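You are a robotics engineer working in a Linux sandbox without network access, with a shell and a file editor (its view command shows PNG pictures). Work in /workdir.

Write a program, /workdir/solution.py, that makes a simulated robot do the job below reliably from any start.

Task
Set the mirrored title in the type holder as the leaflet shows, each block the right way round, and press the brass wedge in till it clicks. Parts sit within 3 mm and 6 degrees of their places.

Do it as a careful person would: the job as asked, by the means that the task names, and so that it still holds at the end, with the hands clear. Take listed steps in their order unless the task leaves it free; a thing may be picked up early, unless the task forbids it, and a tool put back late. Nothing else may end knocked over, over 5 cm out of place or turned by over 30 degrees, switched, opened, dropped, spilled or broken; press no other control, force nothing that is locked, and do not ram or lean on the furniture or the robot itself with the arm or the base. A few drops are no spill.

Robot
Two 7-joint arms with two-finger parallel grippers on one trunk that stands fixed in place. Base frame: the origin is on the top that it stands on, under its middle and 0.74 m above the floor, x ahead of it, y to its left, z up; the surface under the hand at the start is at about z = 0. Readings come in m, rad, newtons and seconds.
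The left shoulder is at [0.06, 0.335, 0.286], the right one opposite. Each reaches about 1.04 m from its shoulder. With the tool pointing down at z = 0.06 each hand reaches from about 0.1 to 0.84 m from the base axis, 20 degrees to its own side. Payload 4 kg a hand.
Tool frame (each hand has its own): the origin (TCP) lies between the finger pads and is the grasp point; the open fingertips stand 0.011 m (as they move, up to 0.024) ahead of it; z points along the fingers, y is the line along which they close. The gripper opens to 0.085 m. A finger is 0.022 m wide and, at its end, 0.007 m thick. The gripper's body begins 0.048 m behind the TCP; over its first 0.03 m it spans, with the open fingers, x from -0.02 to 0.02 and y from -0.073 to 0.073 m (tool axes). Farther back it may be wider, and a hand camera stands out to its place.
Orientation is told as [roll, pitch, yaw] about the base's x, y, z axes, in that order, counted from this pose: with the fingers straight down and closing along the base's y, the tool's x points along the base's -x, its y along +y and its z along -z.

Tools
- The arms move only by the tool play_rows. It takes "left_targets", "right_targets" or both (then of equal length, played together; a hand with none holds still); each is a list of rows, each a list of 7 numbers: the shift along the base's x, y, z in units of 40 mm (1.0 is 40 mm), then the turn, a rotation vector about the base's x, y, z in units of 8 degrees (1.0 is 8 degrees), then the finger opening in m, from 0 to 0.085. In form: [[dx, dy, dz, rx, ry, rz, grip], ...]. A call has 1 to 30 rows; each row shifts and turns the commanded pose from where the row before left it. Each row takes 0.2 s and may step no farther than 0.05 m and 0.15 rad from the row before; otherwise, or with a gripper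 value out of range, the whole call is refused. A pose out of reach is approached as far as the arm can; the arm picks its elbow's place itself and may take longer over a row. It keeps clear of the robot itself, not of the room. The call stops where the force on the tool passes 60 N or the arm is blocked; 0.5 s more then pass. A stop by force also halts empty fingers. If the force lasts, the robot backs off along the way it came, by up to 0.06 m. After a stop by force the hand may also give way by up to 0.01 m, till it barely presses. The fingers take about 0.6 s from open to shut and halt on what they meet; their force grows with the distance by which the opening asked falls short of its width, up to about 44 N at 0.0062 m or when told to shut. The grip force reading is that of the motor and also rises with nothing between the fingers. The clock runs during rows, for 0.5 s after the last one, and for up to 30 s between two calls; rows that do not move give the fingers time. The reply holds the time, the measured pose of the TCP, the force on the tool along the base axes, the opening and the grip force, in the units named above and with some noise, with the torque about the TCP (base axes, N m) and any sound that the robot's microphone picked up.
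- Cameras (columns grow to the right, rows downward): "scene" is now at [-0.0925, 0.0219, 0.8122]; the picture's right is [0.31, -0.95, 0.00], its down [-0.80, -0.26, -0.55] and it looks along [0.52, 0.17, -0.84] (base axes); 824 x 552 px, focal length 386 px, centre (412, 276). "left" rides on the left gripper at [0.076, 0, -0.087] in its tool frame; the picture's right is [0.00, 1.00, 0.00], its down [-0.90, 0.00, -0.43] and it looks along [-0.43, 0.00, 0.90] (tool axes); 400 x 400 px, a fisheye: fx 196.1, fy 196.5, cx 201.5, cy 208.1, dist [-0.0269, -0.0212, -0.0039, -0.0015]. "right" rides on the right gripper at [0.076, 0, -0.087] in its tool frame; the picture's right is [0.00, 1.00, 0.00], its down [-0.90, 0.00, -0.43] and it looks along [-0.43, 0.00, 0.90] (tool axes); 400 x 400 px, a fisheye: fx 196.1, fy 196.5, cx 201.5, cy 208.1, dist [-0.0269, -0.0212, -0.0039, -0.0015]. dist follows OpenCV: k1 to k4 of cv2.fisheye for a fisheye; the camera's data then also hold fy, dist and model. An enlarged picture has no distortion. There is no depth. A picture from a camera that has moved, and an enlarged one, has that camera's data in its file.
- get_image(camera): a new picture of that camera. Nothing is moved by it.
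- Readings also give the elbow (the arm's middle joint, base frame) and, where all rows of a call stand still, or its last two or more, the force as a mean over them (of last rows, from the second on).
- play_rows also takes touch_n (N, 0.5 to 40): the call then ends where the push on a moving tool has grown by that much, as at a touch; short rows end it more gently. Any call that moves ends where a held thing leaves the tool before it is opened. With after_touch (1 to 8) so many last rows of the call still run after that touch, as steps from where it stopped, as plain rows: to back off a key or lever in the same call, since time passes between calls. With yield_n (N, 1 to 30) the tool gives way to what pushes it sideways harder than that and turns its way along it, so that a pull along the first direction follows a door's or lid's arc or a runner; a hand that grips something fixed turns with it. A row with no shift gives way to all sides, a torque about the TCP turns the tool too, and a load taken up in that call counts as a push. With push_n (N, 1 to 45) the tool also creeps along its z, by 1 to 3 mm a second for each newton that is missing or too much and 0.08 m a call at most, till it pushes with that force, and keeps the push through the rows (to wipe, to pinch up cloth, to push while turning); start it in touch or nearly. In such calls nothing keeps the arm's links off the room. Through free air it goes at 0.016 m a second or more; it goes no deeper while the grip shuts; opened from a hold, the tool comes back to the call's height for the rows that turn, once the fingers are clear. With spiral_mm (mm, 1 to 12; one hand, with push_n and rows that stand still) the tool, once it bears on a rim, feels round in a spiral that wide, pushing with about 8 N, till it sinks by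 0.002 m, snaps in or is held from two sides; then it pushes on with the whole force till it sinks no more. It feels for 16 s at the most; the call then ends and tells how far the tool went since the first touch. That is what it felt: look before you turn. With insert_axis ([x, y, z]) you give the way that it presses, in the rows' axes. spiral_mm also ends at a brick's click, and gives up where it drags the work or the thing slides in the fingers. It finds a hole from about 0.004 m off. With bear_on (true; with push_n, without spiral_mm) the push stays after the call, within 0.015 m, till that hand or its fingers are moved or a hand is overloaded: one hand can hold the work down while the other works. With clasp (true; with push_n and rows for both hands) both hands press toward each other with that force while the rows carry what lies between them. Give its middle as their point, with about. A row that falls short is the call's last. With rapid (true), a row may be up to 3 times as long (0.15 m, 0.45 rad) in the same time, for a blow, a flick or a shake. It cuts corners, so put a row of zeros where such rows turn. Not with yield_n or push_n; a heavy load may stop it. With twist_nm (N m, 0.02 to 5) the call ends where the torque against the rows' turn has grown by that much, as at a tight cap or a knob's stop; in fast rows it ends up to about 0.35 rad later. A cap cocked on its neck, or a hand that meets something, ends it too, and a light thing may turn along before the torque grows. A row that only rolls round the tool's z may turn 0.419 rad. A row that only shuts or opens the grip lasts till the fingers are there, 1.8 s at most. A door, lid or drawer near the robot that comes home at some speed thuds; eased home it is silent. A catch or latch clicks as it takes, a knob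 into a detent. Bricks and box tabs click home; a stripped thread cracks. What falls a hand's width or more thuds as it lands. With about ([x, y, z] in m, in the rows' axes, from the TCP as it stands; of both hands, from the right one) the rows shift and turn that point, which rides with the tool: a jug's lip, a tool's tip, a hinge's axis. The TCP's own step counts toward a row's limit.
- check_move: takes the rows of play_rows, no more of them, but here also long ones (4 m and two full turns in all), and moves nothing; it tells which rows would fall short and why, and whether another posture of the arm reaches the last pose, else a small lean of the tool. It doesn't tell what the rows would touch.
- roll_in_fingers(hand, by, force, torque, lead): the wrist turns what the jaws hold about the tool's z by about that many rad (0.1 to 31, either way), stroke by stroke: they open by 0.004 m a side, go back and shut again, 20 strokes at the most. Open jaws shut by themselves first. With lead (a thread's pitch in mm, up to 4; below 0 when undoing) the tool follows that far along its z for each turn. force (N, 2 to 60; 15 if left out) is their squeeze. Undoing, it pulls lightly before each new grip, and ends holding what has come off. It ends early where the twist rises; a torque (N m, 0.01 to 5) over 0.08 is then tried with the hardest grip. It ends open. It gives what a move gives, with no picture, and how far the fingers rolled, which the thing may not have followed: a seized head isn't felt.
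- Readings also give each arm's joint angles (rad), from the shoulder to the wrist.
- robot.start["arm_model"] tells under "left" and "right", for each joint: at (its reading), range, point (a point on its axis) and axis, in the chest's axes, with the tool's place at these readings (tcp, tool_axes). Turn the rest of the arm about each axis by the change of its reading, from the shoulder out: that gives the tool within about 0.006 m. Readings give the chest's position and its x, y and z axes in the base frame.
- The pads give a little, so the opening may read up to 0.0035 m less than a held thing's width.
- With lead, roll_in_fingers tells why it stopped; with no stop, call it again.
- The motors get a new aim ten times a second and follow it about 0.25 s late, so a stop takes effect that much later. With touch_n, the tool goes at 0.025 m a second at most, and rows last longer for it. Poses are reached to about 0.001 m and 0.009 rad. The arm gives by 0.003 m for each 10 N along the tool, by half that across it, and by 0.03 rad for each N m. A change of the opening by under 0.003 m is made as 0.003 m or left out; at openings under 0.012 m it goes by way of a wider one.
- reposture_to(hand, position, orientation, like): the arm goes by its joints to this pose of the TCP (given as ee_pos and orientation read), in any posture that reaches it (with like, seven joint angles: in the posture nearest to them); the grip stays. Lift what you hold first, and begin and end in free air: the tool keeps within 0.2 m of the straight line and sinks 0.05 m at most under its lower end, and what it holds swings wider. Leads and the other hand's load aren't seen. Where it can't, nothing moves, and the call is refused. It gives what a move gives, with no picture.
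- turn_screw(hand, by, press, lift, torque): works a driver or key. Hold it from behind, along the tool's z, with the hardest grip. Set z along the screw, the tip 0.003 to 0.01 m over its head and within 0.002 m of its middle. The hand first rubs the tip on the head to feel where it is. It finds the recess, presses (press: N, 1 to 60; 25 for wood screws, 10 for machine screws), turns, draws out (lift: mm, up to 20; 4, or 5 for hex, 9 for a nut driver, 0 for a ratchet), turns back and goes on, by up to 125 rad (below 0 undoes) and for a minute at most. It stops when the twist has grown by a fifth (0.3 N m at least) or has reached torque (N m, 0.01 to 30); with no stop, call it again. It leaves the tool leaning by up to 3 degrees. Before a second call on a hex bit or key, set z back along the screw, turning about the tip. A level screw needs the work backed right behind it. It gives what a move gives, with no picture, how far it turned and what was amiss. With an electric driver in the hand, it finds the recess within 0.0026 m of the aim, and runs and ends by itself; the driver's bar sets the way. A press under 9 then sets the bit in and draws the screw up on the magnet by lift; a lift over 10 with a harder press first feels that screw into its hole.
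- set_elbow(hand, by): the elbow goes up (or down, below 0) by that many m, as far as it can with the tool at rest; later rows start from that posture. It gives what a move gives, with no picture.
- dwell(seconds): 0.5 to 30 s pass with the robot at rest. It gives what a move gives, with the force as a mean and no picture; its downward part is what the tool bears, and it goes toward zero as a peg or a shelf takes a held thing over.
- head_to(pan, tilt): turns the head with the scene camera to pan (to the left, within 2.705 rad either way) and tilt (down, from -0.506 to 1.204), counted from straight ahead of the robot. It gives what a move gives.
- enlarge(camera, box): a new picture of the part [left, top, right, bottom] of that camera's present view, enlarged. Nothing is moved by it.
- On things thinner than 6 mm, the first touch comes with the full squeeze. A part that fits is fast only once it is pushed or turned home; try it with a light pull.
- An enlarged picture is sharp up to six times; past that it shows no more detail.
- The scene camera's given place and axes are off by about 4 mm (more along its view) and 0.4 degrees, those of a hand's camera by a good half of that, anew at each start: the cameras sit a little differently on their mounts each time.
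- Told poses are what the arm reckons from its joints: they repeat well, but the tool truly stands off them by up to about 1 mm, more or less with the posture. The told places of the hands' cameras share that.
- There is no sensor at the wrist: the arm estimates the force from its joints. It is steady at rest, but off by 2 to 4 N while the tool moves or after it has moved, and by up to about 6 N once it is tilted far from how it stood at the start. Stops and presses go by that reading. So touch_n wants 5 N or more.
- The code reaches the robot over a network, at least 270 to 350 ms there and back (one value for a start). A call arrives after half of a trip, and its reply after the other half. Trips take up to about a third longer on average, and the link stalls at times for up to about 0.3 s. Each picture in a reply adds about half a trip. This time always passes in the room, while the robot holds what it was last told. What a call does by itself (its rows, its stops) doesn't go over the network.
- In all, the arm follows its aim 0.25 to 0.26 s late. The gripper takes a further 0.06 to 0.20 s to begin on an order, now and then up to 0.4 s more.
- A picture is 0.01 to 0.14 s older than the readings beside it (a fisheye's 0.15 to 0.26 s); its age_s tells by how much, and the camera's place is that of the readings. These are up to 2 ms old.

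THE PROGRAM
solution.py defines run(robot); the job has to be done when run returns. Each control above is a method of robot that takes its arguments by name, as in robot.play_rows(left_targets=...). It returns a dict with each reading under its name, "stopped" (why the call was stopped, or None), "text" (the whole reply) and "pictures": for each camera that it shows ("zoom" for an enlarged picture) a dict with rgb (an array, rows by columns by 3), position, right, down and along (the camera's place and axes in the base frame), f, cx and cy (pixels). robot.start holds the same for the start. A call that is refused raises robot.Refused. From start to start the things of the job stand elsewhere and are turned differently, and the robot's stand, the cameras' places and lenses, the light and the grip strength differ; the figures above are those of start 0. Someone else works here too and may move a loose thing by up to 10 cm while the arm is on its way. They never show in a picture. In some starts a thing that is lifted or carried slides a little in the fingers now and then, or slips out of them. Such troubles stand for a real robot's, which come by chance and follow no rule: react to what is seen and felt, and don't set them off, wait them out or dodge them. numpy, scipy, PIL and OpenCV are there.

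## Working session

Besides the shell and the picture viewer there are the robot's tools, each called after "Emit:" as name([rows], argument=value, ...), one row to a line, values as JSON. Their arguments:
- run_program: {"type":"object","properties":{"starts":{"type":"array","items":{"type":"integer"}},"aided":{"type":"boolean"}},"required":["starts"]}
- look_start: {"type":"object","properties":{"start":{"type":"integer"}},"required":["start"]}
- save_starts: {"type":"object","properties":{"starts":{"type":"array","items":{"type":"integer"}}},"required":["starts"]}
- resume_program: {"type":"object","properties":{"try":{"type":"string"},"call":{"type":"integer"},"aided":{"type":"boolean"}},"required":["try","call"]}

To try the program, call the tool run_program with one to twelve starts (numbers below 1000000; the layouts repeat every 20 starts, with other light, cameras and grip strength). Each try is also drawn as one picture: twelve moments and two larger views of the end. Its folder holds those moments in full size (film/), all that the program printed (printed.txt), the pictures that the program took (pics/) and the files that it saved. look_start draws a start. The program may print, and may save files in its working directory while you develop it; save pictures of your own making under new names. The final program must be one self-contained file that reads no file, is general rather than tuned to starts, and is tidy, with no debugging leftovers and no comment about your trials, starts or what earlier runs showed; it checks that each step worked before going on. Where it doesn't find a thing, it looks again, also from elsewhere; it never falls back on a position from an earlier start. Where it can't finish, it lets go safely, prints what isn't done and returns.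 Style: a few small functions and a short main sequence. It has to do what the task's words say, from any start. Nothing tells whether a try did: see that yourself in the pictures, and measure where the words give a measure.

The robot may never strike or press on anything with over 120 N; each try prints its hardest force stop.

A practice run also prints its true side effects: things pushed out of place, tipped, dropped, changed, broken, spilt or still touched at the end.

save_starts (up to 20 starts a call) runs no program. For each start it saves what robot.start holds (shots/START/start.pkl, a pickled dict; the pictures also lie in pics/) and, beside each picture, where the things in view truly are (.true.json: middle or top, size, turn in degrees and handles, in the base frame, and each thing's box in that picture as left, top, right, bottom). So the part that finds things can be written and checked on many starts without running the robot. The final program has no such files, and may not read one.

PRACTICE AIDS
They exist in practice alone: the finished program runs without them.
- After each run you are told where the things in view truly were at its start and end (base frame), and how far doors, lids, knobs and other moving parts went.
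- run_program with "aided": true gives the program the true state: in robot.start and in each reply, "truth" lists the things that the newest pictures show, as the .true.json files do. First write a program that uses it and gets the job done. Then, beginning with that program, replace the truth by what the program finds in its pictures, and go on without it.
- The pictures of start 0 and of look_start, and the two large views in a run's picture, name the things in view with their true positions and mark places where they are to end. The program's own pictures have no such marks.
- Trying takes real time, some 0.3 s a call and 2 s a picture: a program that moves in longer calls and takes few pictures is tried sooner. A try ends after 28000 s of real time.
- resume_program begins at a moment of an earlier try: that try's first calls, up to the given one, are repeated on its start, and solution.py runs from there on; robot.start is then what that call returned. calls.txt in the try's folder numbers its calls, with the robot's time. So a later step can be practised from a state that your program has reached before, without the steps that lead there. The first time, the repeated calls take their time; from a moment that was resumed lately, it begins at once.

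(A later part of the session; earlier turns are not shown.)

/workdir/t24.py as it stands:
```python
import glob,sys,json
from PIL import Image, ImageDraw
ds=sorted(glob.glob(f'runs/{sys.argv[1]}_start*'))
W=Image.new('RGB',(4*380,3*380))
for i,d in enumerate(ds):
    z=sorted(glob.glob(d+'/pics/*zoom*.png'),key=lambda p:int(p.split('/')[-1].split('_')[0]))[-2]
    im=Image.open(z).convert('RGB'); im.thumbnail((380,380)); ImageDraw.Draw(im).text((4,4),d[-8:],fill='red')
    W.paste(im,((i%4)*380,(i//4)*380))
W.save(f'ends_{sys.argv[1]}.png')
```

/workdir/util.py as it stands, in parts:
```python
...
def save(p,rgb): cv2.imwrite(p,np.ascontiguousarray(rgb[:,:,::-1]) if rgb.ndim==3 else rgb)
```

Emit:
run_program(starts=[125,127,128,129,130,212,135,137,149,232,155,157])

```text
start 125: the program ran to its end; ended at 500 s after 237 calls; force stops 0; side effects: none; picture: runs/043_start125/film.png
truly, at the start (base frame, m): type block middle [0.302, 0.081, 0.018], turned -26.0 degrees; type block middle [0.408, 0.079, 0.018], turned -114.0 degrees; type block middle [0.375, 0.157, 0.018], turned -129.0 degrees; type block middle [0.253, 0.104, 0.018], turned -129.0 degrees; type block middle [0.34, 0.111, 0.018], turned -123.0 degrees; type block middle [0.271, 0.28, 0.012], turned -94.0 degrees; type block middle [0.289, 0.15, 0.018], turned 54.0 degrees; type block middle [0.355, 0.026, 0.018], turned -126.0 degrees; type block middle [0.512, 0.159, 0.012], turned -114.0 degrees; locking wedge middle [0.271, 0.021, 0.017], turned -127.0 degrees; leaflet middle [0.582, -0.02, 0.133], turned -135.0 degrees; type board middle [0.327, 0.095, 0.005], turned -127.0 degrees; leaflet middle [0.278, -0.335, 0.133], turned -135.0 degrees
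truly, at the end (base frame, m): type block middle [0.215, -0.05, 0.02], turned -135.0 degrees; type block middle [0.166, -0.099, 0.02], turned -135.0 degrees; type block middle [0.182, -0.083, 0.02], turned -135.0 degrees; type block middle [0.199, -0.066, 0.02], turned -135.0 degrees; type block middle [0.178, -0.009, 0.02], turned -135.0 degrees; type block middle [0.166, -0.022, 0.02], turned -135.0 degrees; type block middle [0.152, -0.036, 0.02], turned -135.0 degrees; type block middle [0.141, -0.047, 0.02], turned 45.0 degrees; type block middle [0.128, -0.06, 0.02], turned -135.0 degrees; locking wedge middle [0.133, -0.093, 0.019], turned -135.0 degrees; leaflet middle [0.278, -0.335, 0.133], turned -135.0 degrees
stopped in row 5 (right hand): the held thing left the tool; the commanded pose is now the measured one; trying again
done

start 127: the program ran to its end; ended at 662 s after 291 calls; force stops 0; side effects: none; picture: runs/043_start127/film.png
truly, at the start (base frame, m): type block middle [0.383, 0.108, 0.018], turned 93.0 degrees; type block middle [0.456, 0.145, 0.018], turned -134.0 degrees; type block middle [0.444, 0.231, 0.018], turned -132.0 degrees; type block middle [0.36, 0.174, 0.018], turned -104.0 degrees; type block middle [0.407, 0.186, 0.018], turned -126.0 degrees; type block middle [0.418, 0.29, 0.018], turned 43.0 degrees; type block middle [0.358, 0.228, 0.018], turned 51.0 degrees; type block middle [0.425, 0.071, 0.018], turned -52.0 degrees; type block middle [0.528, 0.312, 0.012], turned 49.0 degrees; locking wedge middle [0.333, 0.099, 0.017], turned -130.0 degrees; type board middle [0.394, 0.171, 0.005], turned -130.0 degrees; leaflet middle [0.349, -0.264, 0.133], turned -135.0 degrees; leaflet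 middle [0.649, 0.054, 0.133], turned -132.0 degrees; tie ribbon middle [0.119, -0.113, 0.001]
truly, at the end (base frame, m): type block middle [0.286, 0.02, 0.02], turned -135.0 degrees; type block middle [0.237, -0.029, 0.02], turned -135.0 degrees; type block middle [0.253, -0.012, 0.02], turned -135.0 degrees; type block middle [0.27, 0.004, 0.02], turned -135.0 degrees; type block middle [0.249, 0.061, 0.02], turned -135.0 degrees; type block middle [0.237, 0.049, 0.02], turned -135.0 degrees; type block middle [0.223, 0.035, 0.02], turned -135.0 degrees; type block middle [0.211, 0.023, 0.02], turned -135.0 degrees; type block middle [0.198, 0.011, 0.02], turned -135.0 degrees; locking wedge middle [0.204, -0.023, 0.019], turned -135.0 degrees; leaflet middle [0.349, -0.264, 0.133], turned -135.0 degrees
done

start 128: the program ran to its end; ended at 512 s after 228 calls; force stops 0; side effects: none; picture: runs/043_start128/film.png
truly, at the start (base frame, m): type block middle [0.275, 0.095, 0.018], turned 37.0 degrees; type block middle [0.364, 0.054, 0.018], turned 124.0 degrees; type block middle [0.371, 0.161, 0.018], turned -148.0 degrees; type block middle [0.257, 0.158, 0.018], turned -151.0 degrees; type block middle [0.323, 0.128, 0.018], turned -142.0 degrees; type block middle [0.503, 0.186, 0.012], turned -139.0 degrees; type block middle [0.287, 0.181, 0.018], turned 35.0 degrees; type block middle [0.301, 0.047, 0.018], turned 136.0 degrees; type block middle [0.517, 0.095, 0.012], turned -85.0 degrees; locking wedge middle [0.229, 0.064, 0.017], turned -146.0 degrees; leaflet middle [0.582, -0.031, 0.133], turned -135.0 degrees; leaflet middle [0.278, -0.335, 0.133], turned -135.0 degrees; type board middle [0.307, 0.117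, 0.005], turned -146.0 degrees
truly, at the end (base frame, m): type block middle [0.215, -0.05, 0.02], turned -135.0 degrees; type block middle [0.165, -0.099, 0.02], turned -135.0 degrees; type block middle [0.182, -0.082, 0.02], turned -135.0 degrees; type block middle [0.199, -0.066, 0.02], turned -135.0 degrees; type block middle [0.178, -0.01, 0.02], turned -135.0 degrees; type block middle [0.166, -0.022, 0.02], turned -135.0 degrees; type block middle [0.152, -0.036, 0.02], turned -135.0 degrees; type block middle [0.141, -0.047, 0.02], turned 45.0 degrees; type block middle [0.128, -0.06, 0.02], turned -135.0 degrees; locking wedge middle [0.133, -0.093, 0.019], turned -135.0 degrees; leaflet middle [0.278, -0.335, 0.133], turned -135.0 degrees
done

start 129: the program ran to its end; ended at 837 s after 347 calls; force stops 0; side effects: none; picture: runs/043_start129/film.png
truly, at the start (base frame, m): type block middle [0.338, 0.25, 0.018], turned 52.0 degrees; type block middle [0.424, 0.252, 0.018], turned -135.0 degrees; type block middle [0.414, 0.338, 0.018], turned -133.0 degrees; type block middle [0.276, 0.297, 0.018], turned 42.0 degrees; type block middle [0.376, 0.294, 0.018], turned -127.0 degrees; type block middle [0.379, 0.398, 0.018], turned 60.0 degrees; type block middle [0.327, 0.336, 0.018], turned 50.0 degrees; type block middle [0.39, 0.189, 0.018], turned 48.0 degrees; type block middle [0.588, 0.252, 0.012], turned 134.0 degrees; locking wedge middle [0.301, 0.208, 0.017], turned -131.0 degrees; leaflet middle [0.653, 0.04, 0.133], turned -135.0 degrees; leaflet middle [0.349, -0.264, 0.133], turned -135.0 degrees; type board middle [0.363, 0.279, 0.005], turned -131.0 degrees; tie ribbon middle [0.119, -0.113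, 0.001]
truly, at the end (base frame, m): type block middle [0.286, 0.021, 0.02], turned -135.0 degrees; type block middle [0.27, 0.005, 0.02], turned -135.0 degrees; type block middle [0.253, -0.012, 0.02], turned -135.0 degrees; type block middle [0.236, -0.029, 0.02], turned -135.0 degrees; type block middle [0.249, 0.061, 0.02], turned -135.0 degrees; type block middle [0.237, 0.049, 0.02], turned -135.0 degrees; type block middle [0.223, 0.035, 0.02], turned -135.0 degrees; type block middle [0.211, 0.023, 0.02], turned 45.0 degrees; type block middle [0.198, 0.011, 0.02], turned -135.0 degrees; locking wedge middle [0.204, -0.023, 0.019], turned -135.0 degrees; leaflet middle [0.349, -0.264, 0.133], turned -135.0 degrees
done

start 130: the program ran to its end; ended at 756 s after 321 calls; force stops 0; side effects: none; picture: runs/043_start130/film.png
truly, at the start (base frame, m): type block middle [0.287, 0.093, 0.018], turned 51.0 degrees; type block middle [0.376, 0.079, 0.018], turned 69.0 degrees; type block middle [0.367, 0.164, 0.018], turned -172.0 degrees; type block middle [0.24, 0.136, 0.018], turned -134.0 degrees; type block middle [0.326, 0.136, 0.018], turned -128.0 degrees; type block middle [0.413, 0.307, 0.012], turned -113.0 degrees; type block middle [0.279, 0.179, 0.018], turned 49.0 degrees; type block middle [0.335, 0.05, 0.018], turned -131.0 degrees; type block middle [0.477, 0.203, 0.012], turned -48.0 degrees; locking wedge middle [0.25, 0.052, 0.017], turned -132.0 degrees; leaflet middle [0.582, -0.031, 0.133], turned -135.0 degrees; type board middle [0.313, 0.122, 0.005], turned -132.0 degrees; leaflet middle [0.278, -0.335, 0.133], turned -135.0 degrees
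truly, at the end (base frame, m): type block middle [0.215, -0.05, 0.02], turned -135.0 degrees; type block middle [0.166, -0.099, 0.02], turned -135.0 degrees; type block middle [0.183, -0.083, 0.02], turned -135.0 degrees; type block middle [0.199, -0.066, 0.02], turned -135.0 degrees; type block middle [0.178, -0.009, 0.02], turned -135.0 degrees; type block middle [0.166, -0.022, 0.02], turned -135.0 degrees; type block middle [0.152, -0.035, 0.02], turned -135.0 degrees; type block middle [0.141, -0.047, 0.02], turned 45.0 degrees; type block middle [0.128, -0.06, 0.02], turned -135.0 degrees; locking wedge middle [0.133, -0.093, 0.019], turned -135.0 degrees; leaflet middle [0.278, -0.335, 0.133], turned -135.0 degrees
B is no longer where it was; trying again
done

start 212: the program ran to its end; ended at 1210 s after 502 calls; force stops 0; side effects: none; picture: runs/043_start212/film.png
truly, at the start (base frame, m): type block middle [0.239, 0.353, 0.018], turned 94.0 degrees; type block middle [0.302, 0.412, 0.018], turned -93.0 degrees; type block middle [0.237, 0.469, 0.018], turned -91.0 degrees; type block middle [0.175, 0.352, 0.018], turned -91.0 degrees; type block middle [0.217, 0.407, 0.018], turned 15.0 degrees; type block middle [0.15, 0.597, 0.012], turned -90.0 degrees; type block middle [0.174, 0.41, 0.018], turned 92.0 degrees; type block middle [0.317, 0.324, 0.018], turned 145.0 degrees; type block middle [0.379, 0.418, 0.012], turned 86.0 degrees; locking wedge middle [0.24, 0.297, 0.017], turned -89.0 degrees; leaflet middle [0.534, 0.49, 0.133], turned -90.0 degrees; leaflet middle [0.534, 0.06, 0.133], turned -90.0 degrees; tie ribbon middle [0.264, 0.005, 0.001]; type board middle [0.238, 0.391, 0.005], turned -89.0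 degrees
truly, at the end (base frame, m): type block middle [0.288, 0.217, 0.02], turned -90.0 degrees; type block middle [0.287, 0.147, 0.02], turned -90.0 degrees; type block middle [0.288, 0.17, 0.02], turned -90.0 degrees; type block middle [0.287, 0.194, 0.02], turned -90.0 degrees; type block middle [0.233, 0.22, 0.02], turned -90.0 degrees; type block middle [0.232, 0.202, 0.02], turned -90.0 degrees; type block middle [0.232, 0.182, 0.02], turned -90.0 degrees; type block middle [0.232, 0.166, 0.02], turned 90.0 degrees; type block middle [0.232, 0.148, 0.02], turned -90.0 degrees; locking wedge middle [0.26, 0.128, 0.019], turned -90.0 degrees; type board middle [0.238, 0.391, 0.005], turned -89.0 degrees
done

start 135: the program ran to its end; ended at 785 s after 372 calls; force stops 0; side effects: none; picture: runs/043_start135/film.png
truly, at the start (base frame, m): type block middle [0.233, 0.16, 0.018], turned 86.0 degrees; type block middle [0.304, 0.21, 0.018], turned -101.0 degrees; type block middle [0.273, 0.255, 0.018], turned 165.0 degrees; type block middle [0.187, 0.168, 0.018], turned -125.0 degrees; type block middle [0.24, 0.217, 0.018], turned -93.0 degrees; type block middle [0.156, 0.401, 0.012], turned 100.0 degrees; type block middle [0.177, 0.225, 0.018], turned 84.0 degrees; type block middle [0.297, 0.152, 0.018], turned -96.0 degrees; type block middle [0.296, 0.39, 0.012], turned 136.0 degrees; locking wedge middle [0.227, 0.104, 0.017], turned -97.0 degrees; leaflet middle [0.534, 0.29, 0.133], turned -90.0 degrees; leaflet middle [0.534, -0.14, 0.133], turned -90.0 degrees; type board middle [0.238, 0.197, 0.005], turned -97.0 degrees; tie ribbon middle [0.264, -0.195, 0.001]
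truly, at the end (base frame, m): type block middle [0.288, 0.017, 0.02], turned -90.0 degrees; type block middle [0.288, -0.053, 0.02], turned -91.0 degrees; type block middle [0.288, -0.029, 0.02], turned -90.0 degrees; type block middle [0.288, -0.006, 0.02], turned -90.0 degrees; type block middle [0.233, 0.02, 0.02], turned -90.0 degrees; type block middle [0.232, 0.002, 0.02], turned -90.0 degrees; type block middle [0.232, -0.017, 0.02], turned -90.0 degrees; type block middle [0.233, -0.034, 0.02], turned 90.0 degrees; type block middle [0.233, -0.052, 0.02], turned -90.0 degrees; locking wedge middle [0.26, -0.072, 0.019], turned -90.0 degrees
the left hand does not get there; trying again
L is no longer where it was; trying again
done

start 137: the program ran to its end; ended at 735 s after 309 calls; force stops 0; side effects: none; picture: runs/043_start137/film.png
truly, at the start (base frame, m): type block middle [0.414, 0.172, 0.018], turned 50.0 degrees; type block middle [0.507, 0.157, 0.018], turned 151.0 degrees; type block middle [0.493, 0.258, 0.018], turned -135.0 degrees; type block middle [0.339, 0.2, 0.018], turned -101.0 degrees; type block middle [0.468, 0.198, 0.018], turned -62.0 degrees; type block middle [0.323, 0.375, 0.012], turned 49.0 degrees; type block middle [0.413, 0.266, 0.018], turned 94.0 degrees; type block middle [0.461, 0.093, 0.018], turned -20.0 degrees; type block middle [0.54, 0.215, 0.018], turned -130.0 degrees; locking wedge middle [0.376, 0.131, 0.017], turned -133.0 degrees; leaflet middle [0.349, -0.264, 0.133], turned -135.0 degrees; leaflet middle [0.652, 0.054, 0.133], turned -136.0 degrees; type board middle [0.44, 0.2, 0.005], turned -133.0 degrees; tie ribbon middle [0.119, -0.113, 0.001]
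truly, at the end (base frame, m): type block middle [0.286, 0.02, 0.02], turned -135.0 degrees; type block middle [0.237, -0.029, 0.02], turned -135.0 degrees; type block middle [0.253, -0.012, 0.02], turned -135.0 degrees; type block middle [0.27, 0.004, 0.02], turned -135.0 degrees; type block middle [0.249, 0.061, 0.02], turned -135.0 degrees; type block middle [0.237, 0.049, 0.02], turned -135.0 degrees; type block middle [0.223, 0.035, 0.02], turned -135.0 degrees; type block middle [0.211, 0.023, 0.02], turned -135.0 degrees; type block middle [0.198, 0.011, 0.02], turned -135.0 degrees; locking wedge middle [0.204, -0.023, 0.019], turned -135.0 degrees; leaflet middle [0.349, -0.264, 0.133], turned -135.0 degrees
done

start 149: the program ran to its end; ended at 940 s after 407 calls; force stops 0; side effects: none; picture: runs/043_start149/film.png
truly, at the start (base frame, m): type block middle [0.338, 0.25, 0.018], turned 52.0 degrees; type block middle [0.424, 0.252, 0.018], turned -135.0 degrees; type block middle [0.414, 0.338, 0.018], turned -133.0 degrees; type block middle [0.276, 0.297, 0.018], turned 42.0 degrees; type block middle [0.376, 0.294, 0.018], turned -127.0 degrees; type block middle [0.379, 0.398, 0.018], turned 60.0 degrees; type block middle [0.327, 0.336, 0.018], turned 50.0 degrees; type block middle [0.39, 0.189, 0.018], turned 48.0 degrees; type block middle [0.588, 0.252, 0.012], turned 134.0 degrees; locking wedge middle [0.301, 0.208, 0.017], turned -131.0 degrees; leaflet middle [0.653, 0.04, 0.133], turned -135.0 degrees; type board middle [0.363, 0.279, 0.005], turned -131.0 degrees; leaflet middle [0.349, -0.264, 0.133], turned -135.0 degrees
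truly, at the end (base frame, m): type block middle [0.286, 0.02, 0.02], turned -135.0 degrees; type block middle [0.27, 0.004, 0.02], turned -135.0 degrees; type block middle [0.253, -0.012, 0.02], turned -135.0 degrees; type block middle [0.236, -0.029, 0.02], turned -135.0 degrees; type block middle [0.249, 0.061, 0.02], turned -135.0 degrees; type block middle [0.237, 0.049, 0.02], turned -135.0 degrees; type block middle [0.223, 0.035, 0.02], turned -135.0 degrees; type block middle [0.211, 0.023, 0.02], turned 45.0 degrees; type block middle [0.198, 0.01, 0.02], turned -135.0 degrees; locking wedge middle [0.204, -0.023, 0.019], turned -135.0 degrees; leaflet middle [0.349, -0.264, 0.133], turned -135.0 degrees
A is no longer where it was; trying again
done

start 232: the program ran to its end; ended at 1202 s after 503 calls; force stops 0; side effects: none; picture: runs/043_start232/film.png
truly, at the start (base frame, m): type block middle [0.239, 0.353, 0.018], turned 94.0 degrees; type block middle [0.302, 0.412, 0.018], turned -93.0 degrees; type block middle [0.237, 0.469, 0.018], turned -91.0 degrees; type block middle [0.175, 0.352, 0.018], turned -91.0 degrees; type block middle [0.217, 0.407, 0.018], turned 15.0 degrees; type block middle [0.15, 0.597, 0.012], turned -90.0 degrees; type block middle [0.174, 0.41, 0.018], turned 92.0 degrees; type block middle [0.317, 0.324, 0.018], turned 145.0 degrees; type block middle [0.379, 0.418, 0.012], turned 86.0 degrees; locking wedge middle [0.24, 0.297, 0.017], turned -89.0 degrees; leaflet middle [0.534, 0.06, 0.133], turned -90.0 degrees; tie ribbon middle [0.264, 0.005, 0.001]; leaflet middle [0.534, 0.49, 0.133], turned -90.0 degrees; type board middle [0.238, 0.391, 0.005], turned -89.0 degrees
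truly, at the end (base frame, m): type block middle [0.288, 0.216, 0.02], turned -90.0 degrees; type block middle [0.287, 0.147, 0.02], turned -90.0 degrees; type block middle [0.287, 0.17, 0.02], turned -89.0 degrees; type block middle [0.287, 0.194, 0.02], turned -90.0 degrees; type block middle [0.233, 0.219, 0.02], turned -90.0 degrees; type block middle [0.233, 0.202, 0.02], turned -90.0 degrees; type block middle [0.232, 0.182, 0.02], turned -90.0 degrees; type block middle [0.232, 0.166, 0.02], turned 90.0 degrees; type block middle [0.232, 0.148, 0.02], turned -90.0 degrees; locking wedge middle [0.26, 0.128, 0.019], turned -90.0 degrees; type board middle [0.238, 0.391, 0.005], turned -89.0 degrees
done

start 155: the program ran to its end; ended at 679 s after 315 calls; force stops 0; side effects: none; picture: runs/043_start155/film.png
truly, at the start (base frame, m): type block middle [0.233, 0.16, 0.018], turned 86.0 degrees; type block middle [0.304, 0.21, 0.018], turned -101.0 degrees; type block middle [0.273, 0.255, 0.018], turned 165.0 degrees; type block middle [0.187, 0.168, 0.018], turned -125.0 degrees; type block middle [0.24, 0.217, 0.018], turned -93.0 degrees; type block middle [0.156, 0.401, 0.012], turned 100.0 degrees; type block middle [0.177, 0.225, 0.018], turned 84.0 degrees; type block middle [0.297, 0.152, 0.018], turned -96.0 degrees; type block middle [0.296, 0.39, 0.012], turned 136.0 degrees; locking wedge middle [0.227, 0.104, 0.017], turned -97.0 degrees; leaflet middle [0.534, -0.14, 0.133], turned -90.0 degrees; leaflet middle [0.534, 0.29, 0.133], turned -90.0 degrees; type board middle [0.238, 0.197, 0.005], turned -97.0 degrees; door lever middle [0.672, 0.912, 0.281], turned to -0.0 degrees (shut 0.0, open 40.0);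 tie ribbon middle [0.264, -0.195, 0.001]
truly, at the end (base frame, m): type block middle [0.287, 0.017, 0.02], turned -90.0 degrees; type block middle [0.288, -0.053, 0.02], turned -90.0 degrees; type block middle [0.288, -0.029, 0.02], turned -90.0 degrees; type block middle [0.287, -0.006, 0.02], turned -90.0 degrees; type block middle [0.232, 0.02, 0.02], turned -90.0 degrees; type block middle [0.233, 0.002, 0.02], turned -90.0 degrees; type block middle [0.233, -0.017, 0.02], turned -90.0 degrees; type block middle [0.232, -0.034, 0.02], turned 90.0 degrees; type block middle [0.233, -0.052, 0.02], turned -90.0 degrees; locking wedge middle [0.26, -0.072, 0.019], turned -90.0 degrees
truly, parts that move: door lever turns from 0 (shut) to 40 (open) degrees: -0 at the start, -0 to -0 on the way, -0 at the end
L is no longer where it was; trying again
done

start 157: the program ran to its end; ended at 775 s after 329 calls; force stops 0; side effects: none; picture: runs/043_start157/film.png
truly, at the start (base frame, m): type block middle [0.414, 0.172, 0.018], turned 50.0 degrees; type block middle [0.507, 0.157, 0.018], turned 151.0 degrees; type block middle [0.493, 0.258, 0.018], turned -135.0 degrees; type block middle [0.339, 0.2, 0.018], turned -101.0 degrees; type block middle [0.468, 0.198, 0.018], turned -62.0 degrees; type block middle [0.323, 0.375, 0.012], turned 49.0 degrees; type block middle [0.413, 0.266, 0.018], turned 94.0 degrees; type block middle [0.461, 0.093, 0.018], turned -20.0 degrees; type block middle [0.54, 0.215, 0.018], turned -130.0 degrees; locking wedge middle [0.376, 0.131, 0.017], turned -133.0 degrees; type board middle [0.44, 0.2, 0.005], turned -133.0 degrees; leaflet middle [0.652, 0.054, 0.133], turned -136.0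 degrees; leaflet middle [0.349, -0.264, 0.133], turned -135.0 degrees; tie ribbon middle [0.119, -0.113, 0.001]
truly, at the end (base frame, m): type block middle [0.286, 0.021, 0.02], turned -135.0 degrees; type block middle [0.236, -0.028, 0.02], turned -135.0 degrees; type block middle [0.253, -0.012, 0.02], turned -135.0 degrees; type block middle [0.27, 0.005, 0.02], turned -135.0 degrees; type block middle [0.249, 0.061, 0.02], turned -135.0 degrees; type block middle [0.237, 0.049, 0.02], turned -135.0 degrees; type block middle [0.223, 0.035, 0.02], turned -135.0 degrees; type block middle [0.211, 0.024, 0.02], turned -135.0 degrees; type block middle [0.198, 0.011, 0.02], turned -135.0 degrees; locking wedge middle [0.204, -0.023, 0.019], turned -135.0 degrees; leaflet middle [0.349, -0.264, 0.133], turned -135.0 degrees
G is no longer where it was; trying again
done
```

```bash
cd /workdir && python3 t24.py 042 && python3 t24.py 043 && python3 -c "
from PIL import Image
W=Image.new('RGB',(2000,750))
for i,k in enumerate(('042','043')): W.paste(Image.open(f'ends_{k}.png').resize((1000,750),Image.LANCZOS),(1000*i,0))
W.save('ends_final.png')"; cmp solution.py runs/043_start157/solution.py && cmp solution.py runs/042_start111/solution.py && echo same; grep -nE "open\(|pickle|truth|CHAOS|log\(\"|json" solution.py; grep -n "print(" solution.py; cat runs/04[23]_start*/printed.txt | sed -E 's/stopped in row [0-9]+ \((left|right) hand\): //; s/^[A-Za-z]+ is no longer/X is no longer/' | sort | uniq -c; grep -l "left the tool" runs/04[23]_start*/printed.txt
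```

```text
same
1192:            print(f"{trouble}; trying again")
1266:        print("done")
1268:        print(f"Not finished: {trouble}")
      8 X is no longer where it was; trying again
     24 done
      5 the held thing left the tool; the commanded pose is now the measured one; trying again
      1 the left hand does not get there; trying again
runs/042_start113/printed.txt
runs/042_start124/printed.txt
runs/043_start125/printed.txt
```

View /workdir/ends_final.png

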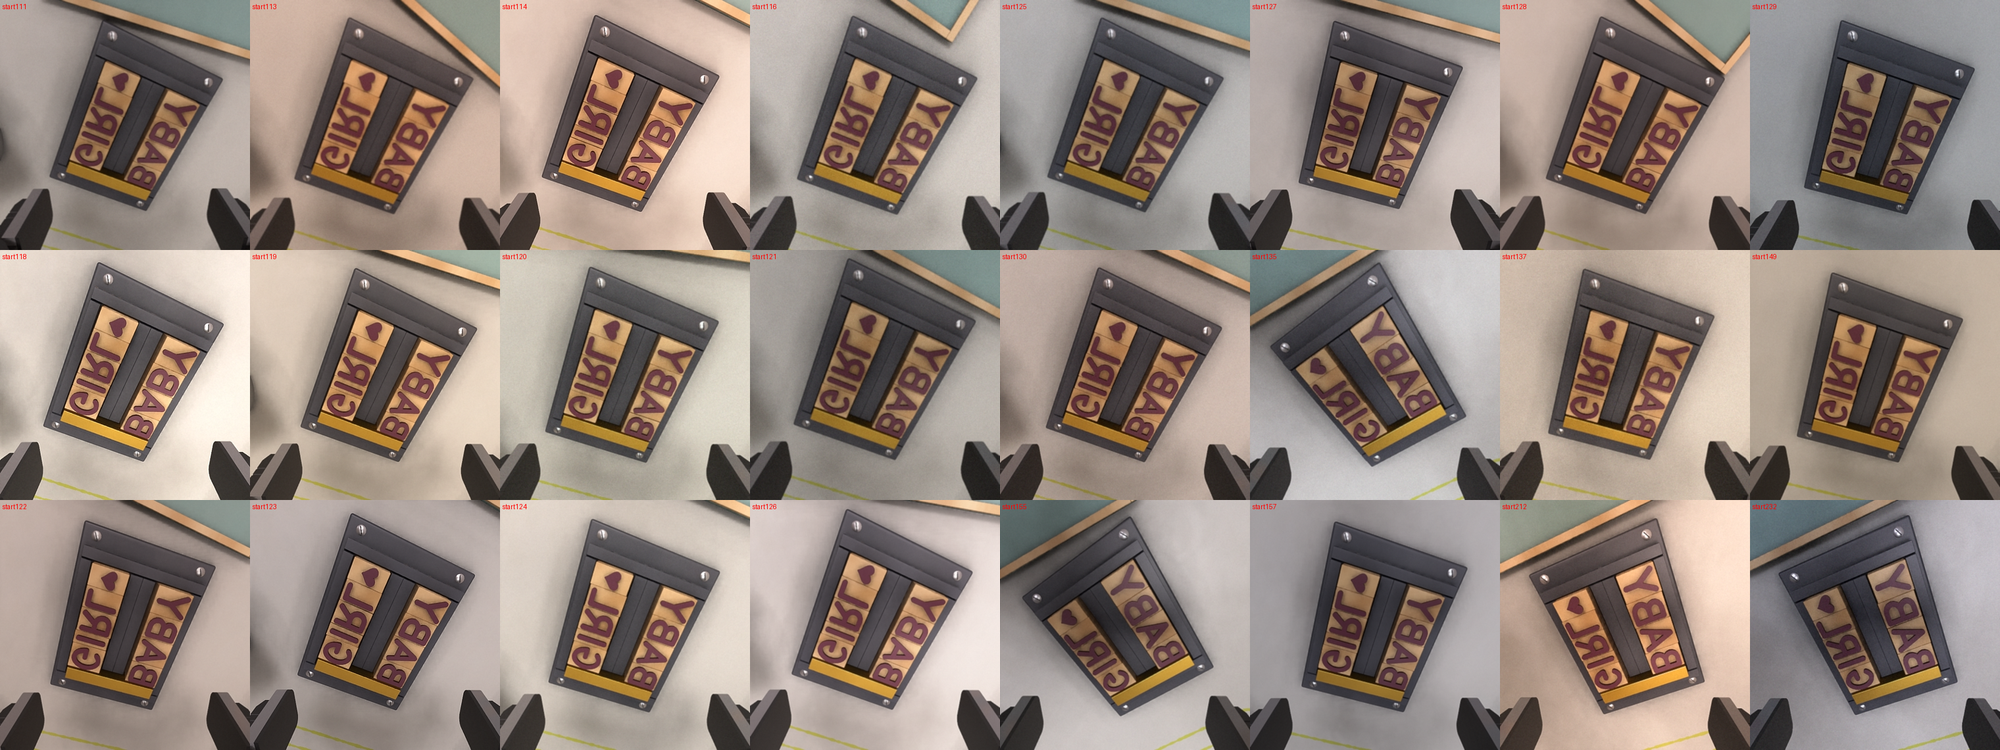

